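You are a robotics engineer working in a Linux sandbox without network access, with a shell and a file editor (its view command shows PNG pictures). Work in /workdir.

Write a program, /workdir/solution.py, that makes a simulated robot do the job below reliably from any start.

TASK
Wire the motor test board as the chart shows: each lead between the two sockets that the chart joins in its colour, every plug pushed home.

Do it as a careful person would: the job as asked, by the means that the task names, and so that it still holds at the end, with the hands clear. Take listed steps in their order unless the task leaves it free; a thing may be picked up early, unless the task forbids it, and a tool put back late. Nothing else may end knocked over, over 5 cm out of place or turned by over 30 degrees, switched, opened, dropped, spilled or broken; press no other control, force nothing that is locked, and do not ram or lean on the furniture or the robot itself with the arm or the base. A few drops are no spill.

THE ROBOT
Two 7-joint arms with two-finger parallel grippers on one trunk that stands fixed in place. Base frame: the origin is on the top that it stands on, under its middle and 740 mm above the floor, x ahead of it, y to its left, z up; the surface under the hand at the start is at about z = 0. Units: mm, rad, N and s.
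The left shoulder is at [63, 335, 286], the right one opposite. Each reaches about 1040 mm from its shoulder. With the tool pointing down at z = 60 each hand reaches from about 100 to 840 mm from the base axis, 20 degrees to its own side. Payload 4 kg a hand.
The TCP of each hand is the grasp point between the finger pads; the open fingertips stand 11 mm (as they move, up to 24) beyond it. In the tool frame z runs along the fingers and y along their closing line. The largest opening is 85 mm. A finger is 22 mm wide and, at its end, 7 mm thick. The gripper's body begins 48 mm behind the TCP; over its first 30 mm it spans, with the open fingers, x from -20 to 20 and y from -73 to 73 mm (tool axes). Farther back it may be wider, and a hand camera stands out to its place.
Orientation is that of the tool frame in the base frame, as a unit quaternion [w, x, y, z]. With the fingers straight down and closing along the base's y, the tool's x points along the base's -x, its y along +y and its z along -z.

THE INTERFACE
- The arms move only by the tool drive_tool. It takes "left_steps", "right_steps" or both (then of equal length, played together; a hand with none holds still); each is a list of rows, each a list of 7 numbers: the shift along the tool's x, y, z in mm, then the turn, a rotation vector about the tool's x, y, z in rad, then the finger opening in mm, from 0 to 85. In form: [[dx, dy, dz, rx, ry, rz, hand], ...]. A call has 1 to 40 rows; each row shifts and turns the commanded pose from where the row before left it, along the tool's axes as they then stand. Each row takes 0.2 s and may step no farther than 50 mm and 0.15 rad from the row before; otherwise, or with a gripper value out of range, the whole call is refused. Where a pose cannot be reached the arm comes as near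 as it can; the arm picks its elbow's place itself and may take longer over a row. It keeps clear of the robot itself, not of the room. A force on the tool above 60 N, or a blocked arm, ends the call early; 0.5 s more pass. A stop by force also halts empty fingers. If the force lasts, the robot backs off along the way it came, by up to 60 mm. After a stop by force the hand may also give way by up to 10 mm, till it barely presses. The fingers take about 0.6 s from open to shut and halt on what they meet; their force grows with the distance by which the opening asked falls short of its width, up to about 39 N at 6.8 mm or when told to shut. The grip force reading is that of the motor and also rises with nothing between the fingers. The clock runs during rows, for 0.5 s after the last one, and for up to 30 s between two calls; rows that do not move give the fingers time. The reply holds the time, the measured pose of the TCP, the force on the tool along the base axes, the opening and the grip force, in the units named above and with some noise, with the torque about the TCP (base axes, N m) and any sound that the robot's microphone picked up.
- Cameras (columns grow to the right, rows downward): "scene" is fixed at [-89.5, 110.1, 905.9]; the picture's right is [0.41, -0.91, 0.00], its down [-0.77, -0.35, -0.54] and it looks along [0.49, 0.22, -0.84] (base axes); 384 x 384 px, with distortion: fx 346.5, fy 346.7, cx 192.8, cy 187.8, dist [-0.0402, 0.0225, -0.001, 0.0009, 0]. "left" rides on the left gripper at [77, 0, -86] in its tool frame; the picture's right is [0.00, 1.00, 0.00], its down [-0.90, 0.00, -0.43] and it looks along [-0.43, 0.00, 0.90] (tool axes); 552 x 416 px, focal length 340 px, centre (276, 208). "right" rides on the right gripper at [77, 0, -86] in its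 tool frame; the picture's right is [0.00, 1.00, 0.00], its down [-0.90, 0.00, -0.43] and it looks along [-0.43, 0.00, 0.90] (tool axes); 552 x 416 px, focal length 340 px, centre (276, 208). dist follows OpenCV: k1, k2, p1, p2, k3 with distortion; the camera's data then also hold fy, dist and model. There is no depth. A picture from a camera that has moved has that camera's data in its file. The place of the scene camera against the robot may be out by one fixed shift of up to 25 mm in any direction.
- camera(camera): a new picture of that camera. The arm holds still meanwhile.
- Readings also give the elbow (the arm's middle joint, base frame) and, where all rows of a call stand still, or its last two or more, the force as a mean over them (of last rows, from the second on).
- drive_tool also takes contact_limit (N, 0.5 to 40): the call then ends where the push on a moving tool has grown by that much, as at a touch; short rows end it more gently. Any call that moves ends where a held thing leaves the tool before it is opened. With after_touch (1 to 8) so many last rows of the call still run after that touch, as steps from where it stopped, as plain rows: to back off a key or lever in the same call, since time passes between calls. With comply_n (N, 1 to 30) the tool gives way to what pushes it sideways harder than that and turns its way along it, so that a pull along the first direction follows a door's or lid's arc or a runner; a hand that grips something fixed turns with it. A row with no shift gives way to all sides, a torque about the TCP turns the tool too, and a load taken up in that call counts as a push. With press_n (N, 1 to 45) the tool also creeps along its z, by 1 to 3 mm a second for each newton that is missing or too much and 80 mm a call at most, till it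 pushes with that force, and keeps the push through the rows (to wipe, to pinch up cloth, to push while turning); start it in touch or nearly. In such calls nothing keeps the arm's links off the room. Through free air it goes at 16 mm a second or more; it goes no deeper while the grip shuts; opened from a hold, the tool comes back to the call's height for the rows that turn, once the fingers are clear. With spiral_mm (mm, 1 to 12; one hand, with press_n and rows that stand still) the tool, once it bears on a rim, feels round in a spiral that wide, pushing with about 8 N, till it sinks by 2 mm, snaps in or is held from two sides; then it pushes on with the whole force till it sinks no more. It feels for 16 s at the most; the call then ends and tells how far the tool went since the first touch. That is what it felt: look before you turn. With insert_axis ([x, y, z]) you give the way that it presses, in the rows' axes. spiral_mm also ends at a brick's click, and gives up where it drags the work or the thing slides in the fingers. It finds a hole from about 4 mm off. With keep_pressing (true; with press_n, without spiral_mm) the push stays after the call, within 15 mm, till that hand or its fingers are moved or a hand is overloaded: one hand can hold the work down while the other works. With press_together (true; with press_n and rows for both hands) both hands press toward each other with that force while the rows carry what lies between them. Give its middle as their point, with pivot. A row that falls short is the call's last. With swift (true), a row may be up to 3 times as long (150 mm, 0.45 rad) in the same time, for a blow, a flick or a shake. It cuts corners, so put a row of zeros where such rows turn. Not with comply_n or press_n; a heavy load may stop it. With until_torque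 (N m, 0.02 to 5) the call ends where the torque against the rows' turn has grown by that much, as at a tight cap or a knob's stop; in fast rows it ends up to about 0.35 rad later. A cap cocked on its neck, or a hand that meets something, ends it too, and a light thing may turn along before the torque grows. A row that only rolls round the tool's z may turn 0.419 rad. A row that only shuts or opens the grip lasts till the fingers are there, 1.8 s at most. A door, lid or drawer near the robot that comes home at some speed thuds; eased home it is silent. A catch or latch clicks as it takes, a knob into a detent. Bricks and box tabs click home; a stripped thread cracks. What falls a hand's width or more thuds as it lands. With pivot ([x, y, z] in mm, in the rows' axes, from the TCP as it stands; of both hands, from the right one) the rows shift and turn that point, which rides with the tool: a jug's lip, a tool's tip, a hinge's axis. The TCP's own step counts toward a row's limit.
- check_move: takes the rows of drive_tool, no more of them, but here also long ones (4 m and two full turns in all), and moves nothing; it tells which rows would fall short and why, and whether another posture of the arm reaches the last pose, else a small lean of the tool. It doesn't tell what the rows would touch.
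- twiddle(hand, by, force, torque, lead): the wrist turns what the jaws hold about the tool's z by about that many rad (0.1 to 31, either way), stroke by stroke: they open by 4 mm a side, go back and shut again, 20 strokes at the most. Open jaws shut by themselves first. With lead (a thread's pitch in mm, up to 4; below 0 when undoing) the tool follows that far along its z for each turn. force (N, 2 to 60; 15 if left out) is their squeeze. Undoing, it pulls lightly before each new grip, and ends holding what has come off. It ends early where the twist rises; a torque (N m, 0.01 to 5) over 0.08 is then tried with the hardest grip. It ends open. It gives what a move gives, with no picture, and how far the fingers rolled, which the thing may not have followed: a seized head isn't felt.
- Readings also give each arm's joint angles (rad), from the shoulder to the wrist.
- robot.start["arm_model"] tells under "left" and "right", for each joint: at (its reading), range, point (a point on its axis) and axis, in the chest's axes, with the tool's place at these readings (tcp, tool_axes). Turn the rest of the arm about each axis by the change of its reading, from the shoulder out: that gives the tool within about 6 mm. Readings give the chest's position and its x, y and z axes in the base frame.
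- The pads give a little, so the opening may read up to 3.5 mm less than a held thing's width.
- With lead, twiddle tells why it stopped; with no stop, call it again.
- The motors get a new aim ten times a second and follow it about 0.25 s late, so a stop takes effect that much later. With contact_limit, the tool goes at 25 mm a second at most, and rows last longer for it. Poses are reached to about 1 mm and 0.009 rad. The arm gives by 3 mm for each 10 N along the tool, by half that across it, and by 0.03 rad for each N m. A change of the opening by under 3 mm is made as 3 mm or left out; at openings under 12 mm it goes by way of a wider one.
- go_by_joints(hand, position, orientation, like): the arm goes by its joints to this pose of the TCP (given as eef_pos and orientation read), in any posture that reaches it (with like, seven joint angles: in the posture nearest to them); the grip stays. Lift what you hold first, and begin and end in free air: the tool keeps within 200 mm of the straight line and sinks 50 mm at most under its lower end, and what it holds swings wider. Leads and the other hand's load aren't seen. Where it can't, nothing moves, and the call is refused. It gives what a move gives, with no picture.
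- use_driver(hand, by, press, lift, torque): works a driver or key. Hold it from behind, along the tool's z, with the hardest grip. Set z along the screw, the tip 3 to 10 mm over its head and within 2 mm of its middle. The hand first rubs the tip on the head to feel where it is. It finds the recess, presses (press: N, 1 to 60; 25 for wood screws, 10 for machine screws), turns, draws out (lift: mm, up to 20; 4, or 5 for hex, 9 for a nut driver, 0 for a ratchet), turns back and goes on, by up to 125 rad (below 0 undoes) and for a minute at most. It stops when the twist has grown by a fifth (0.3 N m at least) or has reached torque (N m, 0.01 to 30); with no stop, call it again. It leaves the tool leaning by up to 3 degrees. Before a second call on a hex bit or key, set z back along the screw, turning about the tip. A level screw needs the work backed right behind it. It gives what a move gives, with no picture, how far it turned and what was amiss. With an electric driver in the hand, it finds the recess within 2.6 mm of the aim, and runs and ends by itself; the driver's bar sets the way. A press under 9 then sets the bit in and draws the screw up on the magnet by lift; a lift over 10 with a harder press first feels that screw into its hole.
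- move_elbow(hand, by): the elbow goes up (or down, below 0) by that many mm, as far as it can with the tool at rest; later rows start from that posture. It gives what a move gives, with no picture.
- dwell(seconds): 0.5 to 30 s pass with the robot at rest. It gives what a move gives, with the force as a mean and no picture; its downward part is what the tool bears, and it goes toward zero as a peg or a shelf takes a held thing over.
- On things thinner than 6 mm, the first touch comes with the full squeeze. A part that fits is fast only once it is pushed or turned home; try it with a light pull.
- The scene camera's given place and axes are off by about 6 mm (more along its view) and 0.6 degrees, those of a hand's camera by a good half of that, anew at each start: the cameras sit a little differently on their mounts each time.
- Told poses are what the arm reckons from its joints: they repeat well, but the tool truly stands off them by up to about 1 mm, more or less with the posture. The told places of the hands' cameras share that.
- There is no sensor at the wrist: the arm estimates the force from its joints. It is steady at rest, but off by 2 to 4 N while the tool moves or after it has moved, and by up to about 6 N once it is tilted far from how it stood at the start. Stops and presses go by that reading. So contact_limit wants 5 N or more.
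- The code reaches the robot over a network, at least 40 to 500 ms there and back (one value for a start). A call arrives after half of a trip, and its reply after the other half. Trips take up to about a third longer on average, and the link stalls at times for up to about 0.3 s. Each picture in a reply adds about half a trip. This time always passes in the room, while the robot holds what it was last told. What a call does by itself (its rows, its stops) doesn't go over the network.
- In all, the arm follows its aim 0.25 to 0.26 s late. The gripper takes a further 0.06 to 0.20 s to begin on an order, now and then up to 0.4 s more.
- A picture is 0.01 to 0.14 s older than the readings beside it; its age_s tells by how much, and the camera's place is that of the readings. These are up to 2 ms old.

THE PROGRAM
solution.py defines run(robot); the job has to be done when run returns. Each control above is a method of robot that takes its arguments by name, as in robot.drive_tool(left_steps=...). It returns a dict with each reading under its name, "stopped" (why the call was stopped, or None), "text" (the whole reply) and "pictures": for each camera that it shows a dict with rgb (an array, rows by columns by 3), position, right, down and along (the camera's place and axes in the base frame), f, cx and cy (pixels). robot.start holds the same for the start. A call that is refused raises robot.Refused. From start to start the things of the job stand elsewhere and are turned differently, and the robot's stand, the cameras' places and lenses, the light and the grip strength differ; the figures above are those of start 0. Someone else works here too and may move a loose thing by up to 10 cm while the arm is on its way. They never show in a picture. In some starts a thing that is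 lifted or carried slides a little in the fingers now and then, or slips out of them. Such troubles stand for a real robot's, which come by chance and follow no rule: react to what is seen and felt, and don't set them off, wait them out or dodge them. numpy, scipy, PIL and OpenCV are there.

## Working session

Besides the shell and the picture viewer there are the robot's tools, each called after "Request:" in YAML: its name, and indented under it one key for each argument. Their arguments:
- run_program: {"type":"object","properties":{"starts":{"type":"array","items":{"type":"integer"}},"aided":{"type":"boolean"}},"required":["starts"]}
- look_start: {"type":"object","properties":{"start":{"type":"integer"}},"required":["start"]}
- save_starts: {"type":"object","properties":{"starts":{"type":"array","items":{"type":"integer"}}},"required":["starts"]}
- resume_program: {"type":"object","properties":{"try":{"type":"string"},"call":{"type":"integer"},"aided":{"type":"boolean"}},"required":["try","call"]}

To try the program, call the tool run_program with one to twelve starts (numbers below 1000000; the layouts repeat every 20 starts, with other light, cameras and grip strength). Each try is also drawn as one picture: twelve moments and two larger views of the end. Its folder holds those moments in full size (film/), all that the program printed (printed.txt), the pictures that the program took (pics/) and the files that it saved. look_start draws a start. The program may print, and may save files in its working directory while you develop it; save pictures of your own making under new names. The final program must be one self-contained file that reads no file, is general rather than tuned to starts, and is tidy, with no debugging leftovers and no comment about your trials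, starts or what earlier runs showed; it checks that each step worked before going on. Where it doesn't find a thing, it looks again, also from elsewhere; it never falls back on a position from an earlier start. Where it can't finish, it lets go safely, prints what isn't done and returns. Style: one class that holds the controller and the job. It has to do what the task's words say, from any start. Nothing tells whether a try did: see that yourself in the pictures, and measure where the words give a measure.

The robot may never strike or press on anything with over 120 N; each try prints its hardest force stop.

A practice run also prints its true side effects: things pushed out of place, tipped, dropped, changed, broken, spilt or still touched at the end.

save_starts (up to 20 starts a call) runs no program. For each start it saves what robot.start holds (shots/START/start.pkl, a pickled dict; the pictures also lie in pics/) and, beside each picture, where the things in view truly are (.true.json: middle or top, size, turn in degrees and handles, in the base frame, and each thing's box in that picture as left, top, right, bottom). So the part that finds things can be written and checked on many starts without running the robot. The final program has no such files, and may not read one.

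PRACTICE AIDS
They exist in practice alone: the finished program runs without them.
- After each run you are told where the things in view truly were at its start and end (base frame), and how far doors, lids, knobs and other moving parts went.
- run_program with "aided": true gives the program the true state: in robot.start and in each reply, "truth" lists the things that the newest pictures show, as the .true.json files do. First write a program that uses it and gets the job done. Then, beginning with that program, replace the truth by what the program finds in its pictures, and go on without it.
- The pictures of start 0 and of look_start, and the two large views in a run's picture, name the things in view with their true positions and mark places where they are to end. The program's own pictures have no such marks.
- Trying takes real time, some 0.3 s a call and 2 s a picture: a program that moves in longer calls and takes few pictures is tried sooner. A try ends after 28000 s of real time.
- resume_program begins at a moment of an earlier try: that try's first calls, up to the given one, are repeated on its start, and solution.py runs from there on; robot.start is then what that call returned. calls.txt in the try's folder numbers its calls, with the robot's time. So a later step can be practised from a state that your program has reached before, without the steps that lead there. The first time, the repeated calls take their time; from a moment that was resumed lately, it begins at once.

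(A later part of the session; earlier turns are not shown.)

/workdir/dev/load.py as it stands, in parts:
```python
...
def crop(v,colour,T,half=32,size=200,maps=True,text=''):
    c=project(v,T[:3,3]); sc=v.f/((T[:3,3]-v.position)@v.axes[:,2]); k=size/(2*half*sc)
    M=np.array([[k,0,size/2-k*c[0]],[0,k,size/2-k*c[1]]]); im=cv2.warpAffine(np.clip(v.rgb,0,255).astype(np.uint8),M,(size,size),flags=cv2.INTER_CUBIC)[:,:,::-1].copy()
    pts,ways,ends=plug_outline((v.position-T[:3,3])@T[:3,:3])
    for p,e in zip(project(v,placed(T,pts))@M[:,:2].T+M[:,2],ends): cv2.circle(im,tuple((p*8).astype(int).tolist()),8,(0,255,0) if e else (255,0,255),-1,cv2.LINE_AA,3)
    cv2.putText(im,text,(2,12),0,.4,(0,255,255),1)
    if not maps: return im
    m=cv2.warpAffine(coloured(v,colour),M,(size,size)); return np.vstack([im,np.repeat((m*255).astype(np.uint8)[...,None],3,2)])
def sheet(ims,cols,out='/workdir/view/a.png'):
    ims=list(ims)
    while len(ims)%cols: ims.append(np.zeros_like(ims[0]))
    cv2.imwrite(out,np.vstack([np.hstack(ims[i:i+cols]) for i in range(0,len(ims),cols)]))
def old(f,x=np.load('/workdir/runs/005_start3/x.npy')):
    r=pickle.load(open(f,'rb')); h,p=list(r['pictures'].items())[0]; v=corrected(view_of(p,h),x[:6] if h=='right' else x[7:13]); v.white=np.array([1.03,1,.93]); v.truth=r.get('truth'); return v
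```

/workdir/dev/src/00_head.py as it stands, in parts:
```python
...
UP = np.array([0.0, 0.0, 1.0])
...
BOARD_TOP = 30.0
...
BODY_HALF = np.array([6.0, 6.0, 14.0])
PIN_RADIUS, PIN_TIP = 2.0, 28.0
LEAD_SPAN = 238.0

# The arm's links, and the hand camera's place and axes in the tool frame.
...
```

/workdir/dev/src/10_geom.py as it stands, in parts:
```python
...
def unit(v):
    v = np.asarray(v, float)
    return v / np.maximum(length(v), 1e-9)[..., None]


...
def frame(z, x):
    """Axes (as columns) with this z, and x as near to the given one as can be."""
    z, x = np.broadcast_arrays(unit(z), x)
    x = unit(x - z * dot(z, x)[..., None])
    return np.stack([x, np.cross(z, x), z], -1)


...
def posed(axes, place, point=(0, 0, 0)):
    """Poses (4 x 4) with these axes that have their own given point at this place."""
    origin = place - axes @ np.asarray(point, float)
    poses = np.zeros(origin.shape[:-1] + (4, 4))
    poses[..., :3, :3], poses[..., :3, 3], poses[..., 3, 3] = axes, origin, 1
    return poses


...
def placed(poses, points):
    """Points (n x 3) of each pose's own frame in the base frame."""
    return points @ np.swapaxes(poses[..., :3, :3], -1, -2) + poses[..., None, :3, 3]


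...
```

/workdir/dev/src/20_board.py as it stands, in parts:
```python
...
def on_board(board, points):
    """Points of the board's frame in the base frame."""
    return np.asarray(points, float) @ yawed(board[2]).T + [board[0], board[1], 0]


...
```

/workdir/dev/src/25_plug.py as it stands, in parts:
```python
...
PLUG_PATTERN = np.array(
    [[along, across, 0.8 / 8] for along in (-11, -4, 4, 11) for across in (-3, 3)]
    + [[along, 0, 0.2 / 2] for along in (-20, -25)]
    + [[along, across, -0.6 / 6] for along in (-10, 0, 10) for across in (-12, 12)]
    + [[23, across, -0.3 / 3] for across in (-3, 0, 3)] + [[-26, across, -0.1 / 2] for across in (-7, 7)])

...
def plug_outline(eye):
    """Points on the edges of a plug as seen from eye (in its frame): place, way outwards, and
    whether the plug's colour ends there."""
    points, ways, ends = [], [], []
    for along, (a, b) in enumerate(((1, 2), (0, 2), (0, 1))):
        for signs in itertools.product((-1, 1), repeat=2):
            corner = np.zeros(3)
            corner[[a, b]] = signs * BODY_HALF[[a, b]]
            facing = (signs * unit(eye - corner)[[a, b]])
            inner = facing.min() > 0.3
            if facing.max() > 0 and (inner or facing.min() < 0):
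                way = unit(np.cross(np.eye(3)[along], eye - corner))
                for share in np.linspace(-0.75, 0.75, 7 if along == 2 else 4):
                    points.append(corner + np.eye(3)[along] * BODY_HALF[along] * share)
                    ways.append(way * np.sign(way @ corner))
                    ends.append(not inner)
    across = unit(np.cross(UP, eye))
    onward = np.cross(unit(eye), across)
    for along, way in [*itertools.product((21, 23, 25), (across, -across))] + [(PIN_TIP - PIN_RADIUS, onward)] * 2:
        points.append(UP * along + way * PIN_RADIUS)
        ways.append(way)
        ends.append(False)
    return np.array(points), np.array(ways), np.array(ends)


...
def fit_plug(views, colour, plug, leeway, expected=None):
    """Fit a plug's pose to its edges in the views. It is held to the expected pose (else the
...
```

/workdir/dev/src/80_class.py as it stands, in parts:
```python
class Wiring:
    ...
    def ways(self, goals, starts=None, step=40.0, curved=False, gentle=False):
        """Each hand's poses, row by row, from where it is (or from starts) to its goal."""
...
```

View /workdir/view/a.png

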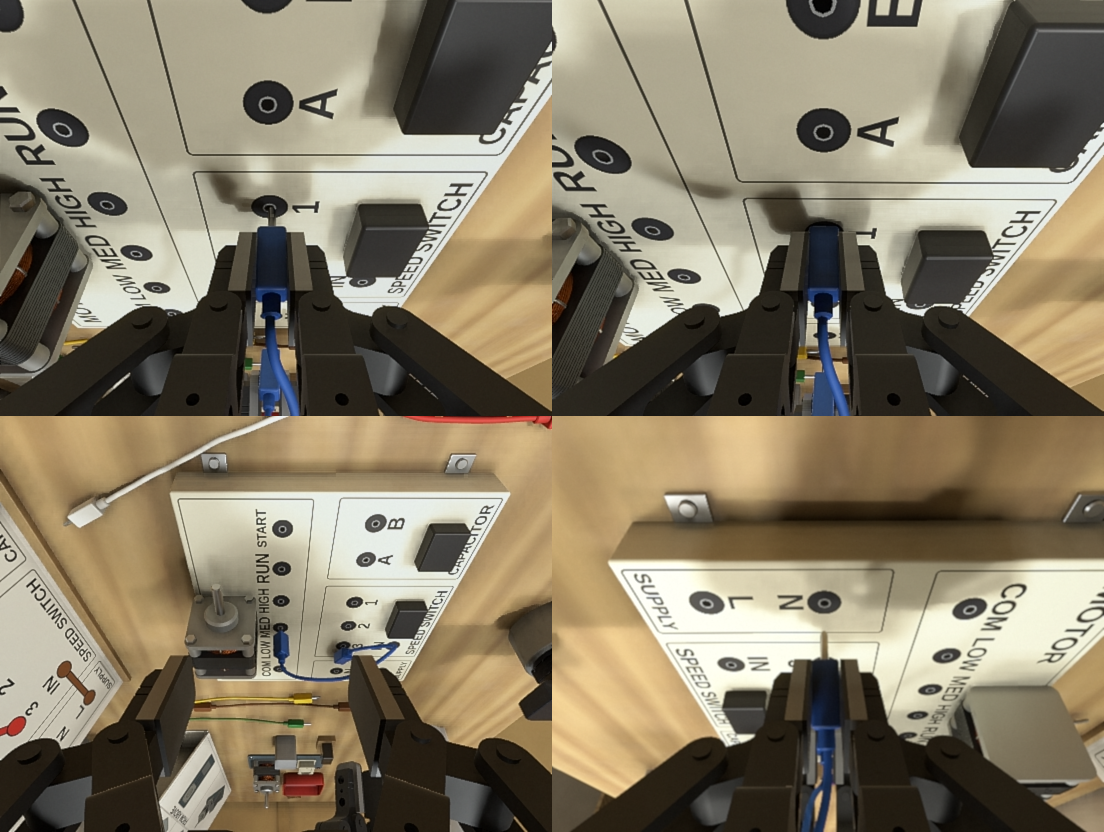

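```bash
cd /workdir/dev; python - <<'E'
from load import *
b=np.array([281.49,-49.58,0])
s1=on_board(b,[-30,-18,30]); print(s1)
ims=[]
for f,place in [('006_start3/in',s1+[0,0,14]),('006_start3/above',[251,-68,57]),('005_start3/hang3',[271,-12,151]),('005_start3/held1',[271,-16,151]),('007_start3/t0',[322,-30,56])]:
    v=old(f'/workdir/runs/{f}.pkl')
    T=posed(frame(-UP,[0,-1,0.]),np.array(place,float))
    ims.append(crop(v,'blue',T,size=260,maps=False))
    P,s=fit_plug([v],'blue',T,[1,3,3,.05,.2,.05]); print(f,P[:3,3],P[:3,2],s)
    ims.append(crop(v,'blue',P,size=260,maps=False))
sheet(ims[::2]+ims[1::2],5)
E
```

```text
[251.49 -67.58  30.  ]
006_start3/in [251.42 -67.4   43.74] [ 0.01 -0.08 -1.  ] 0.4221390388370875
006_start3/above [250.58 -67.43  56.91] [ 0.   -0.07 -1.  ] 0.5051304062453444
005_start3/hang3 [270.76 -11.2  152.41] [ 0.02  0.12 -0.99] 0.3757159287654576
005_start3/held1 [270.76 -15.34 151.31] [ 0.01  0.05 -1.  ] 0.39780299931943286
007_start3/t0 [321.72 -29.17  55.74] [ 0.03  0.04 -1.  ] 0.5433466248916767
```

View /workdir/view/a.png

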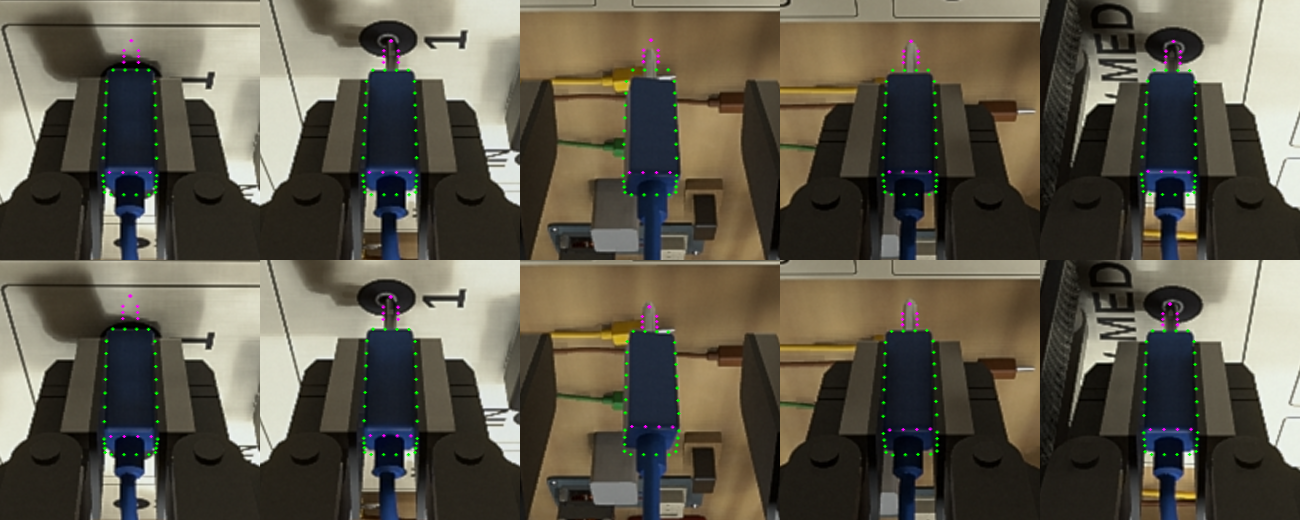

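```bash
cd /workdir/dev; python - <<'E'
import re
def sub(f,a,b):
    s=open(f).read(); assert a in s,(f,a); open(f,'w').write(s.replace(a,b,1))
sub('src/00_head.py','''PIN_RADIUS, PIN_TIP = 2.0, 28.0
LEAD_SPAN = 238.0
''','''BEVEL, PIN_RADIUS, PIN_TIP = 1.0, 2.0, 28.0
HOME = BOARD_TOP + BODY_HALF[2]
''')
sub('src/25_plug.py','''            corner[[a, b]] = signs * BODY_HALF[[a, b]]
            facing = (signs * unit(eye - corner)[[a, b]])
''','''            corner[[a, b]] = signs * (BODY_HALF[[a, b]] - BEVEL)
            facing = signs * unit(eye - corner)[[a, b]]
''')
sub('src/25_plug.py','''                way = unit(np.cross(np.eye(3)[along], eye - corner))
                for share in np.linspace(-0.75, 0.75, 7 if along == 2 else 4):
                    points.append(corner + np.eye(3)[along] * BODY_HALF[along] * share)
                    ways.append(way * np.sign(way @ corner))
''','''                way = unit(np.cross(np.eye(3)[along], eye - corner))
                way *= np.sign(way @ corner)
                edge = corner + BEVEL * (unit(np.sign(corner)) if inner else way)
                for share in np.linspace(-0.75, 0.75, 7 if along == 2 else 4):
                    points.append(edge + np.eye(3)[along] * BODY_HALF[along] * share)
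                    ways.append(way)
''')
sub('src/25_plug.py','for along in (-11, -4, 4, 11)','for along in (-10.5, -3.5, 3.5, 10.5)')
sub('src/25_plug.py','for along in (-20, -25)','for along in (-19, -24)')
sub('src/25_plug.py','[[23, across','[[22, across')
E
python - <<'E'
from load import *
b=np.array([281.49,-49.58,0])
s1=on_board(b,[-30,-18,30])
for f,place in [('006_start3/in',s1+[0,0,14]),('006_start3/above',[251,-68,57]),('005_start3/hang3',[271,-12,151]),('005_start3/held1',[271,-16,151]),('007_start3/t0',[322,-30,56])]:
    v=old(f'/workdir/runs/{f}.pkl')
    T=posed(frame(-UP,[0,-1,0.]),np.array(place,float))
    for lee in ([1,3,3,.05,.2,.05],[4,3,4,.05,.2,.05]):
        P,s=fit_plug([v],'blue',T,lee); print(f,P[:3,3]-T[:3,3],P[:3,2],round(s,2),placed(P,np.array([[0,0,28.]]))[0]-placed(T,np.array([[0,0,28.]]))[0])
E
cat t_lie.py; sed -n '/^press/,$p' ../runs/006_start3/printed.txt | cut -c1-220 | head -30; tail -22 ../runs/006_start3/printed.txt | cut -c1-260
```

```text
006_start3/in [-0.06  0.14 -0.64] [ 0.01 -0.13 -0.99] 0.45 [ 0.28 -3.6  -0.39]
006_start3/in [-0.05  0.23 -0.57] [ 0.01 -0.22 -0.97] 0.51 [ 0.19 -6.03  0.14]
006_start3/above [-0.45  0.31 -0.75] [ 0.01  0.02 -1.  ] 0.56 [-0.26  0.96 -0.74]
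006_start3/above [-0.44  0.81 -1.04] [ 0.01  0.02 -1.  ] 0.58 [-0.27  1.27 -1.04]
005_start3/hang3 [-0.33  0.94  0.88] [ 0.02  0.07 -1.  ] 0.41 [0.12 2.98 0.96]
005_start3/hang3 [-0.32  5.27 -1.72] [ 0.02  0.03 -1.  ] 0.54 [ 0.15  6.08 -1.71]
005_start3/held1 [-0.06  0.99 -0.35] [ 0.01  0.01 -1.  ] 0.45 [ 0.08  1.29 -0.35]
005_start3/held1 [ 0.06  3.47 -1.86] [ 0.   -0.03 -1.  ] 0.54 [ 0.1   2.6  -1.84]
007_start3/t0 [-0.3   0.49 -0.29] [ 0.03  0.03 -1.  ] 0.57 [ 0.62  1.34 -0.26]
007_start3/t0 [-0.24  1.48 -0.91] [ 0.03  0.02 -1.  ] 0.6 [ 0.67  1.97 -0.89]
from load import *
for n,b,vs in survey():
    t0=time.time(); tv=[v for v in vs if 'top' in v.name]; T=truth(n); o=[]
    pr=[chart_pairs(v,b) for v in vs if 'chart' in v.name]
    for c in COLOURS:
        for p in lying_plugs(tv,c,b,(-260,-400),(320,380)):
            m=p.pose[:3,3]; e=[(length(m-q),t) for cc,q,t in T if cc==c]; d,t=min(e,key=lambda x:x[0]) if e else (99,None)
            mid=[q for cc,q,t in T if cc==c]
            s=f"{c[:3]} {p.score:.2f}/{p.support:.2f}"
            if d<30: s+=f" e{d:.1f} a{np.degrees(wrap(2*(bearing(p.pose[:3,2])-np.radians(t['yaw']+90)))/2):.0f}"+('' if len(mid)<2 or (m-np.mean(mid,0))@p.pose[:3,2]>0 else ' FLIP')
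            else: s+=f" @{to_board(b,m).round().astype(int)}"
            o.append(s)
    print(n,pr[0]==pr[1]!=None,f'{time.time()-t0:.1f}s',' | '.join(o))
print(pr[0])
left_ft_torque: [0.05, 0.12, -0.02]
left_gripper_width: 12.0
left_gripper_force: 24.9
left_joint angles: [-0.021, 0.55, -0.848, 2.487, -1.248, -0.073, -1.004]
left_elbow: [276.0, 342.1, 646.9]
right_eef_pos: [252.1, -77.8, 69.2]
right_orientation: [-0.151, 0.692, -0.69, -0.147]
right_force: [-0.7, -3.4, 4.0]
right_mean force: [-0.72, -2.91, 4.84]
right_ft_torque: [-0.05, -0.18, 0.29]
right_gripper_width: 12.0
right_gripper_force: 24.3
right_joint angles: [-0.269, 1.152, -1.491, 2.525, -1.428, -0.866, -0.805]
right_elbow: [424.9, -442.1, 462.9]
right hand out of reach, approached as far as the arm can: row 3 (row 3: joint 4 at its end (1 is at the shoulder); short by 0.0 mm and 0.0 rad)
right joints allow a turn about the tool's z of: [2.094, -3.84]
the right tool went since the first touch: [-0.5, -2.8, -5.7]
chest position: [-0.1, -0.0, 285.8]
chest axes: [[1.0, 0.0, 0.0], [0.0, 1.0, 0.0], [0.0, 0.0, 1.0]]
[ 0.43  0.15 -1.8 ]
   truth 204.4 [([252.0, -68.0, 49.0], -180.0, 0), ([252.0, 44.0, 68.0], -180.0, 20)]
pic right sp wall=134.9
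```

```bash
cd /workdir/dev; grep -n "BEVEL\|HOME" src/*.py | head
```

```text
src/00_head.py:53:BEVEL, PIN_RADIUS, PIN_TIP = 1.0, 2.0, 28.0
src/00_head.py:54:HOME = BOARD_TOP + BODY_HALF[2]
src/25_plug.py:61:            corner[[a, b]] = signs * (BODY_HALF[[a, b]] - BEVEL)
src/25_plug.py:67:                edge = corner + BEVEL * (unit(np.sign(corner)) if inner else way)
```

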